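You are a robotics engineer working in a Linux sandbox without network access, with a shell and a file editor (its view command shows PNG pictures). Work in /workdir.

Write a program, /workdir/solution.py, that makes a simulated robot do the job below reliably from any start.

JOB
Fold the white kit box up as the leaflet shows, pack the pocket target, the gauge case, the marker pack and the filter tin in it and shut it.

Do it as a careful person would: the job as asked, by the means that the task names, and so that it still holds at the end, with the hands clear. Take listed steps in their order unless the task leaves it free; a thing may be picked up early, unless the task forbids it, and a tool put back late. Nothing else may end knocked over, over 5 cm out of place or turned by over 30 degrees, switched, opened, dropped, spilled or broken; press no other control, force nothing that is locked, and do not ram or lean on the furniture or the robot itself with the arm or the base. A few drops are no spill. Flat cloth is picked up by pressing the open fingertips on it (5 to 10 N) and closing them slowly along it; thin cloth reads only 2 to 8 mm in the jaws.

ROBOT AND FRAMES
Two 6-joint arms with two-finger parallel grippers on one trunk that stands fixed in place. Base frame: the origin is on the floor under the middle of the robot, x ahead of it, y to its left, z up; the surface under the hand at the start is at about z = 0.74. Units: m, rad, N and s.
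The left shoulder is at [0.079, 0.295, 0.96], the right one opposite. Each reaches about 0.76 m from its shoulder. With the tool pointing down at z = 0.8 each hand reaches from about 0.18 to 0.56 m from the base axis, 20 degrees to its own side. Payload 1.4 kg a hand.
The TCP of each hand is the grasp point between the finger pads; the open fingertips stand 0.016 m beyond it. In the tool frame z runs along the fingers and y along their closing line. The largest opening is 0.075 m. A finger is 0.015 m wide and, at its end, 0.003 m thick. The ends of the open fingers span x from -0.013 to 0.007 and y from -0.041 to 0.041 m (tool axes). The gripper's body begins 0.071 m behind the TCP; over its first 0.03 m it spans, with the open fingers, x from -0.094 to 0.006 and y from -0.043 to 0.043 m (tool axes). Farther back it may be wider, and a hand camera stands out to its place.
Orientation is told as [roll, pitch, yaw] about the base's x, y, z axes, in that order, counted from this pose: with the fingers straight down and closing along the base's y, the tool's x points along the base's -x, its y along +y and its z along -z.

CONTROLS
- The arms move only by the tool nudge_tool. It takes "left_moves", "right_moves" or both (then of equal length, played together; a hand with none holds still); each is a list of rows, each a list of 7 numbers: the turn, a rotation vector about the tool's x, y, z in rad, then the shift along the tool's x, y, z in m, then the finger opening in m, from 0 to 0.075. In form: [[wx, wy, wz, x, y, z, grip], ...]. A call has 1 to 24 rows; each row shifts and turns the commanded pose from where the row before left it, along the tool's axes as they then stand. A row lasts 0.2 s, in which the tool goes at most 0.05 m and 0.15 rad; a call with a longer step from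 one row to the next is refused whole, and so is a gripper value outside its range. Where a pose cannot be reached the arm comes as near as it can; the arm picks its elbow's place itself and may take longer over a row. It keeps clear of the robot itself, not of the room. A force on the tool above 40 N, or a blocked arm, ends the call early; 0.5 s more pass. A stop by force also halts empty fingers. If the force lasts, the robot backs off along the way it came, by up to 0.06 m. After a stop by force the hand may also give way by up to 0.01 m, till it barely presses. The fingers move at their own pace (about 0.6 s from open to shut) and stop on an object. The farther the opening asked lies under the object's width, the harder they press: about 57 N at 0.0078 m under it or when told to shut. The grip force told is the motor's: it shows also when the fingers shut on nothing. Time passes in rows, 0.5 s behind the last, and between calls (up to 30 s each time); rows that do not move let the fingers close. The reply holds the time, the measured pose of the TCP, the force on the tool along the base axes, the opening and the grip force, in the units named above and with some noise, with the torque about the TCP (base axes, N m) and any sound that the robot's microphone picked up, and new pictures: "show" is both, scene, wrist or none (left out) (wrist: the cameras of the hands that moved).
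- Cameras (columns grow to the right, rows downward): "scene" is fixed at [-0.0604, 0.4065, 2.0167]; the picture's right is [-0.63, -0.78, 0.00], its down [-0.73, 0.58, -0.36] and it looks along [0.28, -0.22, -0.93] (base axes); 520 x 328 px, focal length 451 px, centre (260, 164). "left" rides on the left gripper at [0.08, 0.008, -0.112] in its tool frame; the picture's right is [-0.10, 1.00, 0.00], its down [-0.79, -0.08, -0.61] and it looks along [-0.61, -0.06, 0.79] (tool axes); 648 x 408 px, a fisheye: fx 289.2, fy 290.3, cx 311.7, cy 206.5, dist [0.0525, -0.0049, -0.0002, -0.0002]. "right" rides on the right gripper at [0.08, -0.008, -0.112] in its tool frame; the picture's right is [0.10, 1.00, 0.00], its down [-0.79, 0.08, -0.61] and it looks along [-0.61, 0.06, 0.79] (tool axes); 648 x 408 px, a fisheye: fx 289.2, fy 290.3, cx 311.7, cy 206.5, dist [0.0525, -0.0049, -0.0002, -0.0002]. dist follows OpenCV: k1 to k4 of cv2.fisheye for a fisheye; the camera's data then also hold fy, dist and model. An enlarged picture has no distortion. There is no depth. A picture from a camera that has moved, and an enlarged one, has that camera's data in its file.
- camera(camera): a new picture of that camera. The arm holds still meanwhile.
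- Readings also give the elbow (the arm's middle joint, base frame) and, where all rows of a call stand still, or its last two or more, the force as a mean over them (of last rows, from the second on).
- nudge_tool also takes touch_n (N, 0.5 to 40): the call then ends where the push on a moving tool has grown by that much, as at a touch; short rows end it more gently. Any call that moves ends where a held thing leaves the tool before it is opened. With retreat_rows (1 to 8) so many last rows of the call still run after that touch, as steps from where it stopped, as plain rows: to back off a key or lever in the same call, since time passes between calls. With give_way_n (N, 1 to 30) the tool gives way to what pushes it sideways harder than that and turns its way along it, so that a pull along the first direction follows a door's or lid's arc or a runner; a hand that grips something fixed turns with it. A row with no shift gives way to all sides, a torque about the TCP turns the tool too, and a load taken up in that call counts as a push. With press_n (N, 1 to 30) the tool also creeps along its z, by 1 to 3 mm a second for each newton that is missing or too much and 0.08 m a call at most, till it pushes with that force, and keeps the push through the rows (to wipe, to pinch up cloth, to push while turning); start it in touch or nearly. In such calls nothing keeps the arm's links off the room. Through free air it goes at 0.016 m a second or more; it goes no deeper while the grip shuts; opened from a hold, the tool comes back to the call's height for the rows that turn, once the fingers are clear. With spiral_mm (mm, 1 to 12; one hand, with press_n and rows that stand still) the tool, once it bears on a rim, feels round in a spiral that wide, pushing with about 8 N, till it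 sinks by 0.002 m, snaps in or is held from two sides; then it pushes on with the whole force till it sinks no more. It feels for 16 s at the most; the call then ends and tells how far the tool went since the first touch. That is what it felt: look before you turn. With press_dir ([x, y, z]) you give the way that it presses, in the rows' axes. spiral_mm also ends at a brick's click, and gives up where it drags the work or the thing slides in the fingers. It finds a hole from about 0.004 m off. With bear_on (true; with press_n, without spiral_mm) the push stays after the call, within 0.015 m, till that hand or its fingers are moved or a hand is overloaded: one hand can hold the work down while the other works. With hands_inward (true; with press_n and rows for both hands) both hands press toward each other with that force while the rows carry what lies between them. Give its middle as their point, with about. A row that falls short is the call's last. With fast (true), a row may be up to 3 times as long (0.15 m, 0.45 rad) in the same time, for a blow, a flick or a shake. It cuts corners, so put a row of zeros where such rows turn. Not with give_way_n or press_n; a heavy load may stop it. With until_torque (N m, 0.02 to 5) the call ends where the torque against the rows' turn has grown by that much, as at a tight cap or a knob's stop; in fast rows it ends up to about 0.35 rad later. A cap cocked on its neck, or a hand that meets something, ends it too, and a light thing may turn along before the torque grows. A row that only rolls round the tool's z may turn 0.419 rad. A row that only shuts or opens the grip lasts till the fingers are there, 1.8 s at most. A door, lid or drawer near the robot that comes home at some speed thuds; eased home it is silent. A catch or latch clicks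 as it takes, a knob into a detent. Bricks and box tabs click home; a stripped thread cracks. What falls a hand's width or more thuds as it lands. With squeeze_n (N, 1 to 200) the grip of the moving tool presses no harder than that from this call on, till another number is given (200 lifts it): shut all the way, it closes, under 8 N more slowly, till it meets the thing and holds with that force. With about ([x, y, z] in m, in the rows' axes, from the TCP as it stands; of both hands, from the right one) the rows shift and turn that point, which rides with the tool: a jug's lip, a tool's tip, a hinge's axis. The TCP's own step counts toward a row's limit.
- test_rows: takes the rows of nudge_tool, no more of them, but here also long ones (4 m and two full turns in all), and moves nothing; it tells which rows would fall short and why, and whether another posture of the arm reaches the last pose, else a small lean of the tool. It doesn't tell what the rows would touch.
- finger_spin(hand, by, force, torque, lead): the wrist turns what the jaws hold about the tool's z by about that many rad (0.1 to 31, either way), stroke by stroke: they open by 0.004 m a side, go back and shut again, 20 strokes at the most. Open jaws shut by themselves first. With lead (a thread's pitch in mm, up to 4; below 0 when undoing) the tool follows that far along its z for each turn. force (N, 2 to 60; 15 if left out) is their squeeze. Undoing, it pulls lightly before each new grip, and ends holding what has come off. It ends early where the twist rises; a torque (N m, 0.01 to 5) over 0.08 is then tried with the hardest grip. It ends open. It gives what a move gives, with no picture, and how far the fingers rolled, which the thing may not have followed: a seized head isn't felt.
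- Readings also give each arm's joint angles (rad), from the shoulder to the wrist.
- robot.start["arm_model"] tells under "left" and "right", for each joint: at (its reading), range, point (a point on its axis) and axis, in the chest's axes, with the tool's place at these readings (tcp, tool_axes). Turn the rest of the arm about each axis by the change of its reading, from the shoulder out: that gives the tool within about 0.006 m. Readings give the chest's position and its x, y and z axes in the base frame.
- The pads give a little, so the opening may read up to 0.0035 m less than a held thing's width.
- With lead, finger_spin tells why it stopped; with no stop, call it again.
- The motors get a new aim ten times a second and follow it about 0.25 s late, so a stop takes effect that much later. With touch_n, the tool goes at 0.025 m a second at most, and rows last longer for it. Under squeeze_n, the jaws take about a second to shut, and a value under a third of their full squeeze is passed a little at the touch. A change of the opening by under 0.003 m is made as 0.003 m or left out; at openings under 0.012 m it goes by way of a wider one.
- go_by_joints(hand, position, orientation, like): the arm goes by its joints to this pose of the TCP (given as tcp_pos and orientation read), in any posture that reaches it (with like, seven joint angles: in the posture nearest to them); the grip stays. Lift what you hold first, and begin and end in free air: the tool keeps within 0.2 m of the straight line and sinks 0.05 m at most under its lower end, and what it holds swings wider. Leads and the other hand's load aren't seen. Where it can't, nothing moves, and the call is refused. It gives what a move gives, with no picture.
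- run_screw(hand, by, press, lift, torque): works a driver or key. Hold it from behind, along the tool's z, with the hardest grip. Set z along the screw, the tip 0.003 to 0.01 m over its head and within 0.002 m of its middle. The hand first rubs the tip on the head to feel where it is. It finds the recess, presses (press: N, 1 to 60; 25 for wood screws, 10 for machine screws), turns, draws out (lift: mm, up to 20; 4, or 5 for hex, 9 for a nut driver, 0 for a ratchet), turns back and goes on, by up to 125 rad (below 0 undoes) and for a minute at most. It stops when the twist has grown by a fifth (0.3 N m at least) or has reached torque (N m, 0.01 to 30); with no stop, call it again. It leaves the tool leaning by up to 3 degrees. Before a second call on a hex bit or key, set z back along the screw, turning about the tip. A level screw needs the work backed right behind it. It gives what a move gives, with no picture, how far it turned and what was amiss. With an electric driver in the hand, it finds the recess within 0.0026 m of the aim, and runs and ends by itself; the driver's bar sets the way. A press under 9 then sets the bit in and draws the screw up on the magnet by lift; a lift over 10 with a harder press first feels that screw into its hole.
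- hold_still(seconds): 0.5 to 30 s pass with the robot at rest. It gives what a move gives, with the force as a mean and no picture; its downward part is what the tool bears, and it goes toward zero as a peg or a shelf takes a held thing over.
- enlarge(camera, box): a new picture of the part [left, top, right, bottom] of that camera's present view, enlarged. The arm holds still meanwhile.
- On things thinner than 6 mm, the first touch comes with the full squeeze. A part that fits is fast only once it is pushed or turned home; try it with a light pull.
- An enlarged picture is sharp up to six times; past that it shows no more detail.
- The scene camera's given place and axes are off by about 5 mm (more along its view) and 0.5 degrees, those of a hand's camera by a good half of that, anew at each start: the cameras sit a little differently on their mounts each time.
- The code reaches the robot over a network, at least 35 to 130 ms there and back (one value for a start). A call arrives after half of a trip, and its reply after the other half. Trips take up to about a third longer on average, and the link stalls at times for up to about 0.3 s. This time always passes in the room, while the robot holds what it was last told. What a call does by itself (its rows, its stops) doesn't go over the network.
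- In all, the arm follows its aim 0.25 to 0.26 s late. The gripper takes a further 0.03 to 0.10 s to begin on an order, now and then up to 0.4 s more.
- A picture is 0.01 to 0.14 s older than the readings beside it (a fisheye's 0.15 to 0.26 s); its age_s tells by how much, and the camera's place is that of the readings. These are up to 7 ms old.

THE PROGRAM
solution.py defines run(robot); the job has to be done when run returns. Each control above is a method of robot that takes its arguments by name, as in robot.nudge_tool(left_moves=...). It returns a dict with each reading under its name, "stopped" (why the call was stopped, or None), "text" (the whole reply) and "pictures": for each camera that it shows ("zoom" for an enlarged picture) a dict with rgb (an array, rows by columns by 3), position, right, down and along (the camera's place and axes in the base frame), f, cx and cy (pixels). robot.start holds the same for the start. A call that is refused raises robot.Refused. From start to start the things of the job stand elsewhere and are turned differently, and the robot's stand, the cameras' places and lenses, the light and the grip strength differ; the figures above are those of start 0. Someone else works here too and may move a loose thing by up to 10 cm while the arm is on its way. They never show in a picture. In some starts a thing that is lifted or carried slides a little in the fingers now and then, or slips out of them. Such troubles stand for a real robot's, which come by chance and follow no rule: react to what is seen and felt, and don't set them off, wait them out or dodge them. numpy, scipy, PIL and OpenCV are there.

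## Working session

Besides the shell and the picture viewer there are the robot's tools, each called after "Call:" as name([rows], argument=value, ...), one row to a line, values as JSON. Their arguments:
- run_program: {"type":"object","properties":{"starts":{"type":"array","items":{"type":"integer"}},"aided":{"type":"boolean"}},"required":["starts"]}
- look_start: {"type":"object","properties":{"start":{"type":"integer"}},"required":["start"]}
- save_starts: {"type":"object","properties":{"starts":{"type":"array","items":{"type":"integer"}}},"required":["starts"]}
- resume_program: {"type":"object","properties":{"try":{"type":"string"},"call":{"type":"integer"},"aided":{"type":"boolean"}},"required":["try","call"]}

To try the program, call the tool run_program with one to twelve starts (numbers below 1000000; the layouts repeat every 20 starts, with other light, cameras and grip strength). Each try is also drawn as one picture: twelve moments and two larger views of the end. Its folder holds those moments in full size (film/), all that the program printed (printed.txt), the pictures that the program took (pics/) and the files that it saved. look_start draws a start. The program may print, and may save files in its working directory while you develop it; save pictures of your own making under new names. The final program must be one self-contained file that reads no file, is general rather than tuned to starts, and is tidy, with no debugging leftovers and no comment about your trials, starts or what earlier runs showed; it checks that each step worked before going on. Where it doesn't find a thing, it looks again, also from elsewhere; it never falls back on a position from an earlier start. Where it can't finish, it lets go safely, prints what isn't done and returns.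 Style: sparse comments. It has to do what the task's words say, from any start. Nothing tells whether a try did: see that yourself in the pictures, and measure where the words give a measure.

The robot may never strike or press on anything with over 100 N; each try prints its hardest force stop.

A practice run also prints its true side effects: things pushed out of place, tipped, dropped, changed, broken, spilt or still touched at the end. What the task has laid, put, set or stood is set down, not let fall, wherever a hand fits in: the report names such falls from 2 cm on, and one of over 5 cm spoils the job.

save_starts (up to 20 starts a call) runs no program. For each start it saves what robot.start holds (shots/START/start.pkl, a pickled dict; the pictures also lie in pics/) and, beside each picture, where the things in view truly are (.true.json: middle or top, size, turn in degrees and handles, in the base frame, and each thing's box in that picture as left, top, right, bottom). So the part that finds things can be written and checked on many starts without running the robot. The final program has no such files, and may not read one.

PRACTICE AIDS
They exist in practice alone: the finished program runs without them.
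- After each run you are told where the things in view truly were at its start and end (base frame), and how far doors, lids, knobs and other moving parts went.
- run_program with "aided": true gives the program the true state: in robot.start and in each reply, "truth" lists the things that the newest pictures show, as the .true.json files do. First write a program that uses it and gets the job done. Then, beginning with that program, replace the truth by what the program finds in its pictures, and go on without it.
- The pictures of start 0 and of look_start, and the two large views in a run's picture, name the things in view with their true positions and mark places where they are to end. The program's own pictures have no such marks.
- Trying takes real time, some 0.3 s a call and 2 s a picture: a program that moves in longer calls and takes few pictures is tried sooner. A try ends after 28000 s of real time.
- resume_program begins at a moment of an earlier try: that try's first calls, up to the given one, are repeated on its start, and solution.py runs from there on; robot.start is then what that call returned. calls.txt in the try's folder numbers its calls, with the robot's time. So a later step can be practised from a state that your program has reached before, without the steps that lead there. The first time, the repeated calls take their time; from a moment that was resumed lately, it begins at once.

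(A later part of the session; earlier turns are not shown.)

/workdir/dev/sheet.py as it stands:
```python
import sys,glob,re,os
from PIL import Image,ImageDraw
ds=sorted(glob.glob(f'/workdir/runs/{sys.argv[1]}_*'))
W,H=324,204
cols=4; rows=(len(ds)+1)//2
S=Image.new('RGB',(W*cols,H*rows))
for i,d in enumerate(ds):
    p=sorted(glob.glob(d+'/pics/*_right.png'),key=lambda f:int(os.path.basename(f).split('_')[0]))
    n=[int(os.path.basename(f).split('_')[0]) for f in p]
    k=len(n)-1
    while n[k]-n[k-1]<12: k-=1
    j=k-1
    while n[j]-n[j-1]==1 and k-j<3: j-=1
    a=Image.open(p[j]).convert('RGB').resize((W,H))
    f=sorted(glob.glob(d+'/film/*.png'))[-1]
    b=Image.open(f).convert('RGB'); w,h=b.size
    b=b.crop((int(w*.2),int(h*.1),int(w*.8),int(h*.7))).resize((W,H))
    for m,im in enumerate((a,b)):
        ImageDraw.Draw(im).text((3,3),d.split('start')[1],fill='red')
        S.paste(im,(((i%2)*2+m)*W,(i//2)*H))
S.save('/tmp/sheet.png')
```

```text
start 230: the program ran to its end; ended at 1309 s after 501 calls; force stops 0; side effects: none; picture: runs/128_start230/film.png
truly, at the start (base frame, m): white kit box middle [0.439, 0.117, 0.741], turned 170.0 degrees; pocket target middle [0.393, -0.284, 0.752], turned -90.0 degrees; white kit box inside top [0.439, 0.115, 0.743], turned 170.0 degrees; gauge case middle [0.393, -0.36, 0.754], turned -90.0 degrees; marker pack middle [0.497, -0.284, 0.753], turned -90.0 degrees; filter tin middle [0.497, -0.36, 0.753], turned -90.0 degrees; white kit box right back ear middle [0.306, 0.029, 0.741], turned to 0.0 degrees (shut 90.0, open 0.0); white kit box right lid wing middle [0.296, -0.08, 0.741], turned to 0.0 degrees (shut 90.0, open 0.0); white kit box right side middle [0.325, 0.137,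 0.741], turned to 0.0 degrees (shut 90.0, open 0.0); white kit box back wall middle [0.419, 0.008, 0.741], turned to -0.0 degrees (shut 90.0, open 0.0); white kit box lid middle [0.401, -0.096, 0.741], turned to 0.0 degrees (shut 90.0, open 0.0); white kit box lid flap middle [0.383, -0.196, 0.741], turned to 0.0 degrees (shut 90.0, open 0.0); kit goods tray middle [0.445, -0.322, 0.746], turned -90.0 degrees; white kit box right front ear middle [0.346, 0.248, 0.741], turned to -0.0 degrees (shut 90.0, open 0.0); white kit box left back ear middle [0.533, -0.012, 0.741], turned to 0.0 degrees (shut 90.0, open 0.0); white kit box left lid wing middle [0.504, -0.118, 0.741], turned to 0.0 degrees (shut 90.0, open 0.0)
truly, at the end (base frame, m): white kit box middle [0.389, 0.063, 0.741], turned 0.0 degrees; white kit box inside top [0.389, 0.065, 0.743], turned 0.0 degrees; kit goods tray middle [0.445, -0.322, 0.746], turned -90.0 degrees; white kit box wall top middle [0.388, -0.021, 0.79], turned to 81.9 degrees (shut 90.0, open 0.0); white kit box front wall middle [0.388, -0.024, 0.766], turned to 89.5 degrees (shut 90.0, open 0.0); white kit box inner wall middle [0.388, -0.017, 0.767], turned to 97.1 degrees (shut 90.0, open 0.0); white kit box lid flap middle [0.388, -0.012, 0.763], turned to 84.9 degrees (shut 90.0, open 0.0); white kit box left side middle [0.297, 0.064, 0.766], turned to 89.6 degrees (shut 90.0, open 0.0); white kit box left lid wing middle [0.303, 0.068, 0.767], turned to 92.4 degrees (shut 90.0, open 0.0); white kit box lid middle [0.389, 0.07, 0.786], turned to 94.8 degrees (shut 90.0, open 0.0); white kit box right lid wing middle [0.475, 0.067, 0.768], turned to 94.9 degrees (shut 90.0, open 0.0); white kit box right side middle [0.48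, 0.062, 0.766], turned to 90.2 degrees (shut 90.0, open 0.0); white kit box left back ear middle [0.325, 0.147, 0.766], turned to 89.6 degrees (shut 90.0, open 0.0)
truly, parts that move: white kit box right back ear turns from 90 (shut) to 0 (open) degrees: 0 at the start, -78.8 to 155.1 on the way, 89.5 at the end; white kit box right lid wing turns from 90 (shut) to 0 (open) degrees: 0 at the start, 0 to 171.5 on the way, 94.9 at the end; white kit box right side turns from 90 (shut) to 0 (open) degrees: 0 at the start, 0 to 163 on the way, 90.2 at the end; white kit box back wall turns from 90 (shut) to 0 (open) degrees: -0 at the start, -1.4 to 90.5 on the way, 90.5 at the end; white kit box lid turns from 90 (shut) to 0 (open) degrees: 0 at the start, -0.5 to 94.8 on the way, 94.8 at the end; white kit box lid flap turns from 90 (shut) to 0 (open) degrees: 0 at the start, -0.1 to 125.2 on the way, 84.9 at the end; white kit box right front ear turns from 90 (shut) to 0 (open) degrees: -0 at the start, -78.8 to 155.6 on the way, 89.6 at the end; white kit box left back ear turns from 90 (shut) to 0 (open) degrees: 0 at the start, -77.8 to 153.4 on the way, 89.6 at the end

start 237: the program ran to its end; ended at 1338 s after 499 calls; force stops 0; side effects: none; picture: runs/128_start237/film.png
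truly, at the start (base frame, m): white kit box middle [0.394, 0.13, 0.741], turned -162.0 degrees; pocket target middle [0.343, -0.284, 0.752], turned -90.0 degrees; white kit box inside top [0.394, 0.128, 0.743], turned -162.0 degrees; gauge case middle [0.343, -0.36, 0.754], turned -90.0 degrees; marker pack middle [0.447, -0.284, 0.753], turned -90.0 degrees; filter tin middle [0.447, -0.36, 0.753], turned -90.0 degrees; kit goods tray middle [0.395, -0.322, 0.746], turned -90.0 degrees; white kit box right side middle [0.284, 0.094, 0.741], turned to 0.0 degrees (shut 90.0, open 0.0); white kit box right back ear middle [0.319, -0.011, 0.741], turned to 0.0 degrees (shut 90.0, open 0.0); white kit box back wall middle [0.428, 0.025, 0.741], turned to -0.0 degrees (shut 90.0, open 0.0); white kit box right front ear middle [0.249, 0.2, 0.741], turned to -0.0 degrees (shut 90.0, open 0.0); white kit box right lid wing middle [0.362, -0.112, 0.741], turned to 0.0 degrees (shut 90.0, open 0.0); white kit box lid flap middle [0.493, -0.172, 0.741], turned to 0.0 degrees (shut 90.0, open 0.0); white kit box front wall middle [0.359, 0.235, 0.741], turned to -0.0 degrees (shut 90.0, open 0.0); white kit box lid middle [0.461, -0.076, 0.741], turned to 0.0 degrees (shut 90.0, open 0.0); white kit box wall top middle [0.351, 0.261, 0.741], turned to -0.0 degrees (shut 90.0, open 0.0)
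truly, at the end (base frame, m): white kit box middle [0.407, 0.065, 0.741], turned -2.0 degrees; pocket target middle [0.366, 0.104, 0.751], turned -92.0 degrees; white kit box inside top [0.407, 0.067, 0.743], turned -2.0 degrees; kit goods tray middle [0.395, -0.322, 0.746], turned -90.0 degrees; white kit box wall top middle [0.404, -0.018, 0.79], turned to 80.6 degrees (shut 90.0, open 0.0); white kit box front wall middle [0.404, -0.021, 0.766], turned to 89.5 degrees (shut 90.0, open 0.0); white kit box inner wall middle [0.404, -0.014, 0.767], turned to 98.5 degrees (shut 90.0, open 0.0); white kit box lid flap middle [0.405, -0.01, 0.763], turned to 85.0 degrees (shut 90.0, open 0.0); white kit box left side middle [0.315, 0.068, 0.766], turned to 89.6 degrees (shut 90.0, open 0.0); white kit box left lid wing middle [0.321, 0.072, 0.767], turned to 92.4 degrees (shut 90.0, open 0.0); white kit box lid middle [0.407, 0.072, 0.786], turned to 94.8 degrees (shut 90.0, open 0.0); white kit box right side middle [0.498, 0.063, 0.766], turned to 90.0 degrees (shut 90.0, open 0.0); white kit box right lid wing middle [0.493, 0.068, 0.767], turned to 91.7 degrees (shut 90.0, open 0.0); white kit box left back ear middle [0.344, 0.15, 0.766], turned to 89.7 degrees (shut 90.0, open 0.0)
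truly, parts that move: white kit box right side turns from 90 (shut) to 0 (open) degrees: 0 at the start, 0 to 151.8 on the way, 90 at the end; white kit box right back ear turns from 90 (shut) to 0 (open) degrees: 0 at the start, -38.6 to 155.1 on the way, 89.5 at the end; white kit box back wall turns from 90 (shut) to 0 (open) degrees: -0 at the start, -0.9 to 90.5 on the way, 87.6 at the end; white kit box right front ear turns from 90 (shut) to 0 (open) degrees: -0 at the start, -38.2 to 154.9 on the way, 89.6 at the end; white kit box right lid wing turns from 90 (shut) to 0 (open) degrees: 0 at the start, 0 to 162 on the way, 91.7 at the end; white kit box lid flap turns from 90 (shut) to 0 (open) degrees: 0 at the start, -0.1 to 127.9 on the way, 85 at the end; white kit box front wall turns from 90 (shut) to 0 (open) degrees: -0 at the start, -0.5 to 90.6 on the way, 89.5 at the end; white kit box lid turns from 90 (shut) to 0 (open) degrees: 0 at the start, -0.7 to 94.8 on the way, 94.8 at the end

start 238: the program ran to its end; ended at 1213 s after 461 calls; force stops 0; side effects: none; picture: runs/128_start238/film.png
truly, at the start (base frame, m): white kit box middle [0.349, 0.226, 0.741], turned 177.0 degrees; pocket target middle [0.293, -0.184, 0.752], turned -90.0 degrees; white kit box inside top [0.349, 0.225, 0.743], turned 177.0 degrees; gauge case middle [0.293, -0.26, 0.754], turned -90.0 degrees; marker pack middle [0.397, -0.184, 0.753], turned -90.0 degrees; filter tin middle [0.397, -0.26, 0.753], turned -90.0 degrees; kit goods tray middle [0.345, -0.222, 0.746], turned -90.0 degrees; white kit box right lid wing middle [0.232, 0.013, 0.741], turned to 0.0 degrees (shut 90.0, open 0.0); white kit box lid middle [0.338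, 0.01, 0.741], turned to 0.0 degrees (shut 90.0, open 0.0); white kit box right back ear middle [0.228, 0.122, 0.741], turned to 0.0 degrees (shut 90.0, open 0.0); white kit box lid flap middle [0.332, -0.091, 0.741], turned to 0.0 degrees (shut 90.0, open 0.0); white kit box back wall middle [0.343, 0.116, 0.741], turned to -0.0 degrees (shut 90.0, open 0.0); white kit box left lid wing middle [0.443, 0.002, 0.741], turned to 0.0 degrees (shut 90.0, open 0.0); white kit box left back ear middle [0.458, 0.11, 0.741], turned to 0.0 degrees (shut 90.0, open 0.0); white kit box right side middle [0.233, 0.232, 0.741], turned to 0.0 degrees (shut 90.0, open 0.0); white kit box left side middle [0.464, 0.22, 0.741], turned to 0.0 degrees (shut 90.0, open 0.0)
truly, at the end (base frame, m): white kit box middle [0.388, 0.081, 0.741], turned -2.0 degrees; pocket target middle [0.346, 0.114, 0.751], turned -92.0 degrees; white kit box inside top [0.388, 0.082, 0.743], turned -2.0 degrees; gauge case middle [0.429, 0.117, 0.753], turned -179.0 degrees; kit goods tray middle [0.345, -0.222, 0.746], turned -90.0 degrees; white kit box wall top middle [0.385, -0.003, 0.79], turned to 86.8 degrees (shut 90.0, open 0.0); white kit box front wall middle [0.385, -0.006, 0.766], turned to 89.4 degrees (shut 90.0, open 0.0); white kit box inner wall middle [0.385, 0.001, 0.766], turned to 92.3 degrees (shut 90.0, open 0.0); white kit box lid flap middle [0.386, 0.005, 0.763], turned to 85.0 degrees (shut 90.0, open 0.0); white kit box left side middle [0.296, 0.084, 0.766], turned to 89.6 degrees (shut 90.0, open 0.0); white kit box left lid wing middle [0.302, 0.088, 0.768], turned to 92.6 degrees (shut 90.0, open 0.0); white kit box lid middle [0.388, 0.088, 0.786], turned to 94.7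 degrees (shut 90.0, open 0.0); white kit box right side middle [0.479, 0.078, 0.766], turned to 90.0 degrees (shut 90.0, open 0.0); white kit box right lid wing middle [0.473, 0.082, 0.768], turned to 95.9 degrees (shut 90.0, open 0.0); white kit box left back ear middle [0.326, 0.166, 0.766], turned to 89.6 degrees (shut 90.0, open 0.0); white kit box back wall middle [0.391, 0.168, 0.766], turned to 87.5 degrees (shut 90.0, open 0.0)
truly, parts that move: white kit box right lid wing turns from 90 (shut) to 0 (open) degrees: 0 at the start, 0 to 172 on the way, 95.9 at the end; white kit box lid turns from 90 (shut) to 0 (open) degrees: 0 at the start, -0.5 to 94.8 on the way, 94.7 at the end; white kit box right back ear turns from 90 (shut) to 0 (open) degrees: 0 at the start, -54.4 to 155.1 on the way, 88.6 at the end; white kit box lid flap turns from 90 (shut) to 0 (open) degrees: 0 at the start, -0.1 to 128.1 on the way, 85 at the end; white kit box back wall turns from 90 (shut) to 0 (open) degrees: -0 at the start, -1 to 90.5 on the way, 87.5 at the end; white kit box left lid wing turns from 90 (shut) to 0 (open) degrees: 0 at the start, 0 to 168.8 on the way, 92.6 at the end; white kit box left back ear turns from 90 (shut) to 0 (open) degrees: 0 at the start, -77.4 to 155.1 on the way, 89.6 at the end; white kit box right side turns from 90 (shut) to 0 (open) degrees: 0 at the start, 0 to 156.6 on the way, 90 at the end

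start 239: the program ran to its end; ended at 1274 s after 499 calls; force stops 0; side effects: none; picture: runs/128_start239/film.png
truly, at the start (base frame, m): white kit box middle [0.409, 0.13, 0.741], turned 169.0 degrees; pocket target middle [0.293, -0.284, 0.752], turned -90.0 degrees; white kit box inside top [0.409, 0.129, 0.743], turned 169.0 degrees; gauge case middle [0.293, -0.36, 0.754], turned -90.0 degrees; marker pack middle [0.397, -0.284, 0.753], turned -90.0 degrees; filter tin middle [0.397, -0.36, 0.753], turned -90.0 degrees; white kit box right back ear middle [0.276, 0.043, 0.741], turned to 0.0 degrees (shut 90.0, open 0.0); white kit box right lid wing middle [0.265, -0.066, 0.741], turned to 0.0 degrees (shut 90.0, open 0.0); white kit box right side middle [0.296, 0.151, 0.741], turned to 0.0 degrees (shut 90.0, open 0.0); white kit box back wall middle [0.389, 0.021, 0.741], turned to -0.0 degrees (shut 90.0, open 0.0); white kit box lid middle [0.37, -0.082, 0.741], turned to 0.0 degrees (shut 90.0, open 0.0); kit goods tray middle [0.345, -0.322, 0.746], turned -90.0 degrees; white kit box lid flap middle [0.351, -0.182, 0.741], turned to 0.0 degrees (shut 90.0, open 0.0); white kit box right front ear middle [0.316, 0.262, 0.741], turned to -0.0 degrees (shut 90.0, open 0.0); white kit box left back ear middle [0.503, 0.001, 0.741], turned to 0.0 degrees (shut 90.0, open 0.0); white kit box left lid wing middle [0.473, -0.105, 0.741], turned to 0.0 degrees (shut 90.0, open 0.0)
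truly, at the end (base frame, m): white kit box middle [0.39, 0.069, 0.741], turned 1.0 degrees; white kit box inside top [0.39, 0.07, 0.743], turned 1.0 degrees; kit goods tray middle [0.345, -0.322, 0.746], turned -90.0 degrees; white kit box wall top middle [0.391, -0.015, 0.79], turned to 82.2 degrees (shut 90.0, open 0.0); white kit box front wall middle [0.391, -0.018, 0.766], turned to 89.5 degrees (shut 90.0, open 0.0); white kit box inner wall middle [0.391, -0.011, 0.767], turned to 96.9 degrees (shut 90.0, open 0.0); white kit box lid flap middle [0.391, -0.007, 0.764], turned to 85.1 degrees (shut 90.0, open 0.0); white kit box left side middle [0.298, 0.067, 0.766], turned to 89.6 degrees (shut 90.0, open 0.0); white kit box left lid wing middle [0.304, 0.072, 0.768], turned to 94.3 degrees (shut 90.0, open 0.0); white kit box lid middle [0.39, 0.076, 0.786], turned to 94.6 degrees (shut 90.0, open 0.0); white kit box right lid wing middle [0.475, 0.074, 0.768], turned to 95.7 degrees (shut 90.0, open 0.0); white kit box right side middle [0.481, 0.07, 0.766], turned to 90.1 degrees (shut 90.0, open 0.0); white kit box left back ear middle [0.324, 0.151, 0.766], turned to 90.0 degrees (shut 90.0, open 0.0); kit box leaflet middle [0.669, -0.054, 0.873], turned -94.0 degrees; white kit box back wall middle [0.389, 0.156, 0.766], turned to 87.6 degrees (shut 90.0, open 0.0)
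truly, parts that move: white kit box right back ear turns from 90 (shut) to 0 (open) degrees: 0 at the start, -45.4 to 155.2 on the way, 89.8 at the end; white kit box right lid wing turns from 90 (shut) to 0 (open) degrees: 0 at the start, 0 to 171.9 on the way, 95.7 at the end; white kit box right side turns from 90 (shut) to 0 (open) degrees: 0 at the start, 0 to 153.8 on the way, 90.1 at the end; white kit box back wall turns from 90 (shut) to 0 (open) degrees: -0 at the start, -0.7 to 90.5 on the way, 87.6 at the end; white kit box lid turns from 90 (shut) to 0 (open) degrees: 0 at the start, -0.6 to 94.8 on the way, 94.6 at the end; white kit box lid flap turns from 90 (shut) to 0 (open) degrees: 0 at the start, -0.1 to 128.8 on the way, 85.1 at the end; white kit box right front ear turns from 90 (shut) to 0 (open) degrees: -0 at the start, -45 to 155.1 on the way, 89.6 at the end; white kit box left back ear turns from 90 (shut) to 0 (open) degrees: 0 at the start, -75.3 to 155.2 on the way, 90 at the end

start 252: the program ran to its end; ended at 1225 s after 468 calls; force stops 0; side effects: none; picture: runs/128_start252/film.png
truly, at the start (base frame, m): white kit box middle [0.35, 0.171, 0.741], turned 173.0 degrees; pocket target middle [0.293, -0.234, 0.752], turned -90.0 degrees; white kit box inside top [0.35, 0.169, 0.743], turned 173.0 degrees; gauge case middle [0.293, -0.31, 0.754], turned -90.0 degrees; marker pack middle [0.397, -0.234, 0.753], turned -90.0 degrees; filter tin middle [0.397, -0.31, 0.753], turned -90.0 degrees; kit goods tray middle [0.345, -0.272, 0.746], turned -90.0 degrees; white kit box lid flap middle [0.313, -0.144, 0.741], turned to 0.0 degrees (shut 90.0, open 0.0); white kit box lid middle [0.325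, -0.044, 0.741], turned to 0.0 degrees (shut 90.0, open 0.0); white kit box right back ear middle [0.222, 0.075, 0.741], turned to 0.0 degrees (shut 90.0, open 0.0); white kit box left lid wing middle [0.429, -0.06, 0.741], turned to 0.0 degrees (shut 90.0, open 0.0); white kit box back wall middle [0.337, 0.061, 0.741], turned to -0.0 degrees (shut 90.0, open 0.0); white kit box right lid wing middle [0.219, -0.035, 0.741], turned to 0.0 degrees (shut 90.0, open 0.0); white kit box right side middle [0.235, 0.184, 0.741], turned to 0.0 degrees (shut 90.0, open 0.0); white kit box left back ear middle [0.452, 0.048, 0.741], turned to 0.0 degrees (shut 90.0, open 0.0); white kit box left side middle [0.465, 0.157, 0.741], turned to 0.0 degrees (shut 90.0, open 0.0)
truly, at the end (base frame, m): white kit box middle [0.384, 0.08, 0.741], turned 2.0 degrees; pocket target middle [0.343, 0.114, 0.751], turned -89.0 degrees; white kit box inside top [0.384, 0.082, 0.743], turned 2.0 degrees; kit goods tray middle [0.345, -0.272, 0.746], turned -90.0 degrees; white kit box left front ear middle [0.324, -0.005, 0.766], turned to 89.6 degrees (shut 90.0, open 0.0); white kit box wall top middle [0.387, -0.003, 0.79], turned to 82.0 degrees (shut 90.0, open 0.0); white kit box front wall middle [0.387, -0.007, 0.766], turned to 89.5 degrees (shut 90.0, open 0.0); white kit box inner wall middle [0.387, 0.001, 0.767], turned to 97.1 degrees (shut 90.0, open 0.0); white kit box lid flap middle [0.386, 0.005, 0.764], turned to 85.1 degrees (shut 90.0, open 0.0); white kit box left side middle [0.293, 0.078, 0.766], turned to 89.6 degrees (shut 90.0, open 0.0); white kit box left lid wing middle [0.298, 0.082, 0.768], turned to 93.1 degrees (shut 90.0, open 0.0); white kit box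 lid middle [0.384, 0.087, 0.786], turned to 94.6 degrees (shut 90.0, open 0.0); white kit box right lid wing middle [0.47, 0.087, 0.768], turned to 94.4 degrees (shut 90.0, open 0.0); white kit box right side middle [0.476, 0.083, 0.766], turned to 89.8 degrees (shut 90.0, open 0.0); white kit box left back ear middle [0.317, 0.162, 0.766], turned to 89.9 degrees (shut 90.0, open 0.0); white kit box back wall middle [0.382, 0.168, 0.766], turned to 87.5 degrees (shut 90.0, open 0.0)
truly, parts that move: white kit box lid flap turns from 90 (shut) to 0 (open) degrees: 0 at the start, -0.1 to 127.9 on the way, 85.1 at the end; white kit box lid turns from 90 (shut) to 0 (open) degrees: 0 at the start, -0.5 to 94.8 on the way, 94.6 at the end; white kit box right back ear turns from 90 (shut) to 0 (open) degrees: 0 at the start, -24.7 to 155.4 on the way, 89.1 at the end; white kit box left lid wing turns from 90 (shut) to 0 (open) degrees: 0 at the start, 0 to 166.1 on the way, 93.1 at the end; white kit box back wall turns from 90 (shut) to 0 (open) degrees: -0 at the start, -1.1 to 90.5 on the way, 87.5 at the end; white kit box right lid wing turns from 90 (shut) to 0 (open) degrees: 0 at the start, 0 to 170.3 on the way, 94.4 at the end; white kit box right side turns from 90 (shut) to 0 (open) degrees: 0 at the start, 0 to 146.7 on the way, 89.8 at the end; white kit box left back ear turns from 90 (shut) to 0 (open) degrees: 0 at the start, -77.5 to 153 on the way, 89.9 at the end

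start 255: the program ran to its end; ended at 1284 s after 507 calls; force stops 0; side effects: none; picture: runs/128_start255/film.png
truly, at the start (base frame, m): white kit box middle [0.436, 0.157, 0.741], turned 168.0 degrees; pocket target middle [0.393, -0.234, 0.752], turned -90.0 degrees; white kit box inside top [0.436, 0.156, 0.743], turned 168.0 degrees; gauge case middle [0.393, -0.31, 0.754], turned -90.0 degrees; marker pack middle [0.497, -0.234, 0.753], turned -90.0 degrees; filter tin middle [0.497, -0.31, 0.753], turned -90.0 degrees; white kit box right lid wing middle [0.288, -0.036, 0.741], turned to 0.0 degrees (shut 90.0, open 0.0); white kit box right back ear middle [0.301, 0.073, 0.741], turned to 0.0 degrees (shut 90.0, open 0.0); white kit box lid middle [0.392, -0.054, 0.741], turned to 0.0 degrees (shut 90.0, open 0.0); white kit box back wall middle [0.413, 0.049, 0.741], turned to -0.0 degrees (shut 90.0, open 0.0); white kit box lid flap middle [0.371, -0.153, 0.741], turned to 0.0 degrees (shut 90.0, open 0.0); white kit box right side middle [0.323, 0.181, 0.741], turned to 0.0 degrees (shut 90.0, open 0.0); kit goods tray middle [0.445, -0.272, 0.746], turned -90.0 degrees; white kit box left lid wing middle [0.495, -0.079, 0.741], turned to 0.0 degrees (shut 90.0, open 0.0); white kit box left back ear middle [0.527, 0.026, 0.741], turned to 0.0 degrees (shut 90.0, open 0.0); white kit box right front ear middle [0.346, 0.291, 0.741], turned to -0.0 degrees (shut 90.0, open 0.0)
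truly, at the end (base frame, m): white kit box middle [0.376, 0.062, 0.741], turned -1.0 degrees; white kit box inside top [0.376, 0.063, 0.743], turned -1.0 degrees; kit goods tray middle [0.445, -0.272, 0.746], turned -90.0 degrees; white kit box wall top middle [0.375, -0.022, 0.79], turned to 87.4 degrees (shut 90.0, open 0.0); white kit box front wall middle [0.375, -0.025, 0.766], turned to 89.4 degrees (shut 90.0, open 0.0); white kit box inner wall middle [0.375, -0.018, 0.766], turned to 91.7 degrees (shut 90.0, open 0.0); white kit box lid flap middle [0.375, -0.014, 0.763], turned to 84.9 degrees (shut 90.0, open 0.0); white kit box left side middle [0.284, 0.063, 0.766], turned to 89.6 degrees (shut 90.0, open 0.0); white kit box left lid wing middle [0.289, 0.067, 0.767], turned to 90.8 degrees (shut 90.0, open 0.0); white kit box lid middle [0.376, 0.069, 0.786], turned to 94.8 degrees (shut 90.0, open 0.0); white kit box right lid wing middle [0.462, 0.065, 0.768], turned to 94.2 degrees (shut 90.0, open 0.0); white kit box right side middle [0.467, 0.06, 0.766], turned to 90.0 degrees (shut 90.0, open 0.0); white kit box left back ear middle [0.312, 0.146, 0.766], turned to 89.5 degrees (shut 90.0, open 0.0)
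truly, parts that move: white kit box right lid wing turns from 90 (shut) to 0 (open) degrees: 0 at the start, 0 to 169.3 on the way, 94.2 at the end; white kit box right back ear turns from 90 (shut) to 0 (open) degrees: 0 at the start, -55.7 to 155.2 on the way, 89.4 at the end; white kit box lid turns from 90 (shut) to 0 (open) degrees: 0 at the start, -0.6 to 94.8 on the way, 94.8 at the end; white kit box back wall turns from 90 (shut) to 0 (open) degrees: -0 at the start, -1.8 to 90.5 on the way, 87.5 at the end; white kit box lid flap turns from 90 (shut) to 0 (open) degrees: 0 at the start, -0.1 to 125.8 on the way, 84.9 at the end; white kit box right side turns from 90 (shut) to 0 (open) degrees: 0 at the start, 0 to 157 on the way, 90 at the end; white kit box left lid wing turns from 90 (shut) to 0 (open) degrees: 0 at the start, 0 to 165.5 on the way, 90.8 at the end; white kit box left back ear turns from 90 (shut) to 0 (open) degrees: 0 at the start, -72.9 to 153.9 on the way, 89.5 at the end
```

```bash
cd /workdir/runs; for r in 128_*; do echo "== $r $(cat $r/printed.txt | tr '\n' ' ' | cut -c1-200)"; grep "FAULT\|END\|NOT FOUND" $r/say.txt | cut -c1-220; grep -c "^look" $r/say.txt; done; cd ../dev; python3 sheet.py 128
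```

```text
== 128_start211 
FAULT 124 sides stopped in row 6 (left hand): the arm was blocked (hand on something outside); the commanded pose is now the measured one ['side', 'flatten', 'line', 'line']
END ok wingR=88 bearR=90 lid=95 back=88 sideR=90 flap=85 wingL=89 bearL=90 fearR=90 sideL=90 front=89 top=87 inner=92 fearL=90
46
== 128_start212 
FAULT 49 sides stopped in row 6 (left hand): the arm was blocked (hand on something outside); the commanded pose is now the measured one ['side', 'flatten', 'line', 'line']
FAULT 300 lid_creases stopped in row 6 (left hand): the arm was blocked (hand on something outside); the commanded pose is now the measured one ['tuck', 'pinch', 'lever', 'line']
END ok bearR=90 back=90 wingR=96 lid=95 flap=85 sideR=90 bearL=89 wingL=92 sideL=90 front=89 top=84 fearR=90 inner=96 fearL=90
38
== 128_start215 
FAULT 32 sides stopped in row 4 (left hand): the force on the tool passed its limit at 40 N (the readings are from after the stop); the commanded pose is now the measured one ['side', 'pinch', 'lever', 'line']
FAULT 43 sides stopped in row 2 (left hand): the force on the tool passed its limit at 40 N (the readings are from after the stop); the commanded pose is now the measured one ['side', 'pinch', 'lever', 'line']
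FAULT 97 sides stopped in row 3 (left hand): the arm was blocked (hand on something outside); the commanded pose is now the measured one ['side', 'pinch', 'lever', 'line']
FAULT 110 sides stopped in row 6 (left hand): the arm was blocked (hand on something outside); the commanded pose is now the measured one ['side', 'flatten', 'line', 'line']
FAULT 310 lid_creases stopped in row 2 (left hand): the force on the tool passed its limit at 40 N (the readings are from after the stop); the commanded pose is now the measured one ['tuck', 'pinch', 'lever', 'line']
END ok wingR=97 bearR=90 lid=94 back=88 flap=85 sideR=90 wingL=91 bearL=90 fearR=90 front=89 top=82 inner=97 sideL=90 fearL=90
39
== 128_start220 
FAULT 34 sides stopped in row 3 (left hand): the force on the tool passed its limit at 40 N (the readings are from after the stop); the commanded pose is now the measured one ['side', 'pinch', 'lever', 'line']
FAULT 50 sides stopped in row 6 (left hand): the arm was blocked (hand on something outside); the commanded pose is now the measured one ['side', 'flatten', 'line', 'line']
END ok sideL=90 back=89 front=89 bearL=90 sideR=90 fearL=90 top=87 bearR=90 inner=92 fearR=90 lid=94 wingL=93 wingR=96 flap=85
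38
== 128_start222 
FAULT 87 sides stopped in row 3 (left hand): the arm was blocked (hand on something outside); the commanded pose is now the measured one ['side', 'pinch', 'lever', 'line']
FAULT 125 sides stopped in row 6 (left hand): the arm was blocked (hand on something outside); the commanded pose is now the measured one ['side', 'flatten', 'line', 'line']
END ok bearR=90 sideR=90 wingR=96 back=39 flap=86 fearR=90 lid=94 front=89 top=85 inner=94 sideL=90 fearL=90 bearL=90 wingL=91
40
== 128_start226 
FAULT 74 sides stopped in row 6 (left hand): the arm was blocked (hand on something outside); the commanded pose is now the measured one ['side', 'pinch', 'lever', 'line']
FAULT 100 sides stopped in row 6 (left hand): the arm was blocked (hand on something outside); the commanded pose is now the measured one ['side', 'flatten', 'line', 'line']
END ok wingR=96 bearR=90 lid=95 back=90 flap=85 sideR=90 wingL=93 bearL=89 sideL=90 fearR=90 front=89 top=86 inner=93 fearL=90
38
== 128_start230 
END ok bearR=90 wingR=95 sideR=90 back=90 lid=95 flap=85 fearR=90 bearL=90 wingL=92 front=90 top=82 inner=97 fearL=90 sideL=90
39
== 128_start237 
END ok sideR=90 bearR=90 back=88 fearR=90 wingR=92 flap=85 front=90 lid=95 top=81 inner=98 fearL=90 sideL=90 bearL=90 wingL=92
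40
== 128_start238 
FAULT 49 sides stopped in row 6 (left hand): the arm was blocked (hand on something outside); the commanded pose is now the measured one ['side', 'flatten', 'line', 'line']
END ok wingR=96 lid=95 bearR=89 flap=85 back=88 wingL=93 bearL=90 sideR=90 sideL=90 front=89 top=87 fearR=90 inner=92 fearL=90
36
== 128_start239 
FAULT 61 sides stopped in row 6 (left hand): the arm was blocked (hand on something outside); the commanded pose is now the measured one ['side', 'flatten', 'line', 'line']
END ok bearR=90 wingR=96 sideR=90 back=90 lid=95 flap=85 fearR=90 bearL=90 wingL=94 front=90 top=82 inner=97 fearL=90 sideL=90
39
== 128_start252 
FAULT 62 sides stopped in row 6 (left hand): the arm was blocked (hand on something outside); the commanded pose is now the measured one ['side', 'flatten', 'line', 'line']
FAULT 273 lid_creases stopped in row 6 (left hand): the arm was blocked (hand on something outside); the commanded pose is now the measured one ['tuck', 'pinch', 'lever', 'line']
END ok flap=85 lid=95 bearR=89 wingL=93 back=90 wingR=94 sideR=90 bearL=90 sideL=90 front=90 top=82 fearR=90 inner=97 fearL=90
36
== 128_start255 
FAULT 87 sides stopped in row 3 (left hand): the arm was blocked (hand on something outside); the commanded pose is now the measured one ['side', 'pinch', 'lever', 'line']
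FAULT 124 sides stopped in row 6 (left hand): the arm was blocked (hand on something outside); the commanded pose is now the measured one ['side', 'flatten', 'line', 'line']
END ok wingR=94 bearR=89 lid=95 back=88 flap=85 sideR=90 wingL=91 bearL=90 fearR=90 front=89 top=87 inner=92 sideL=90 fearL=90
40
```

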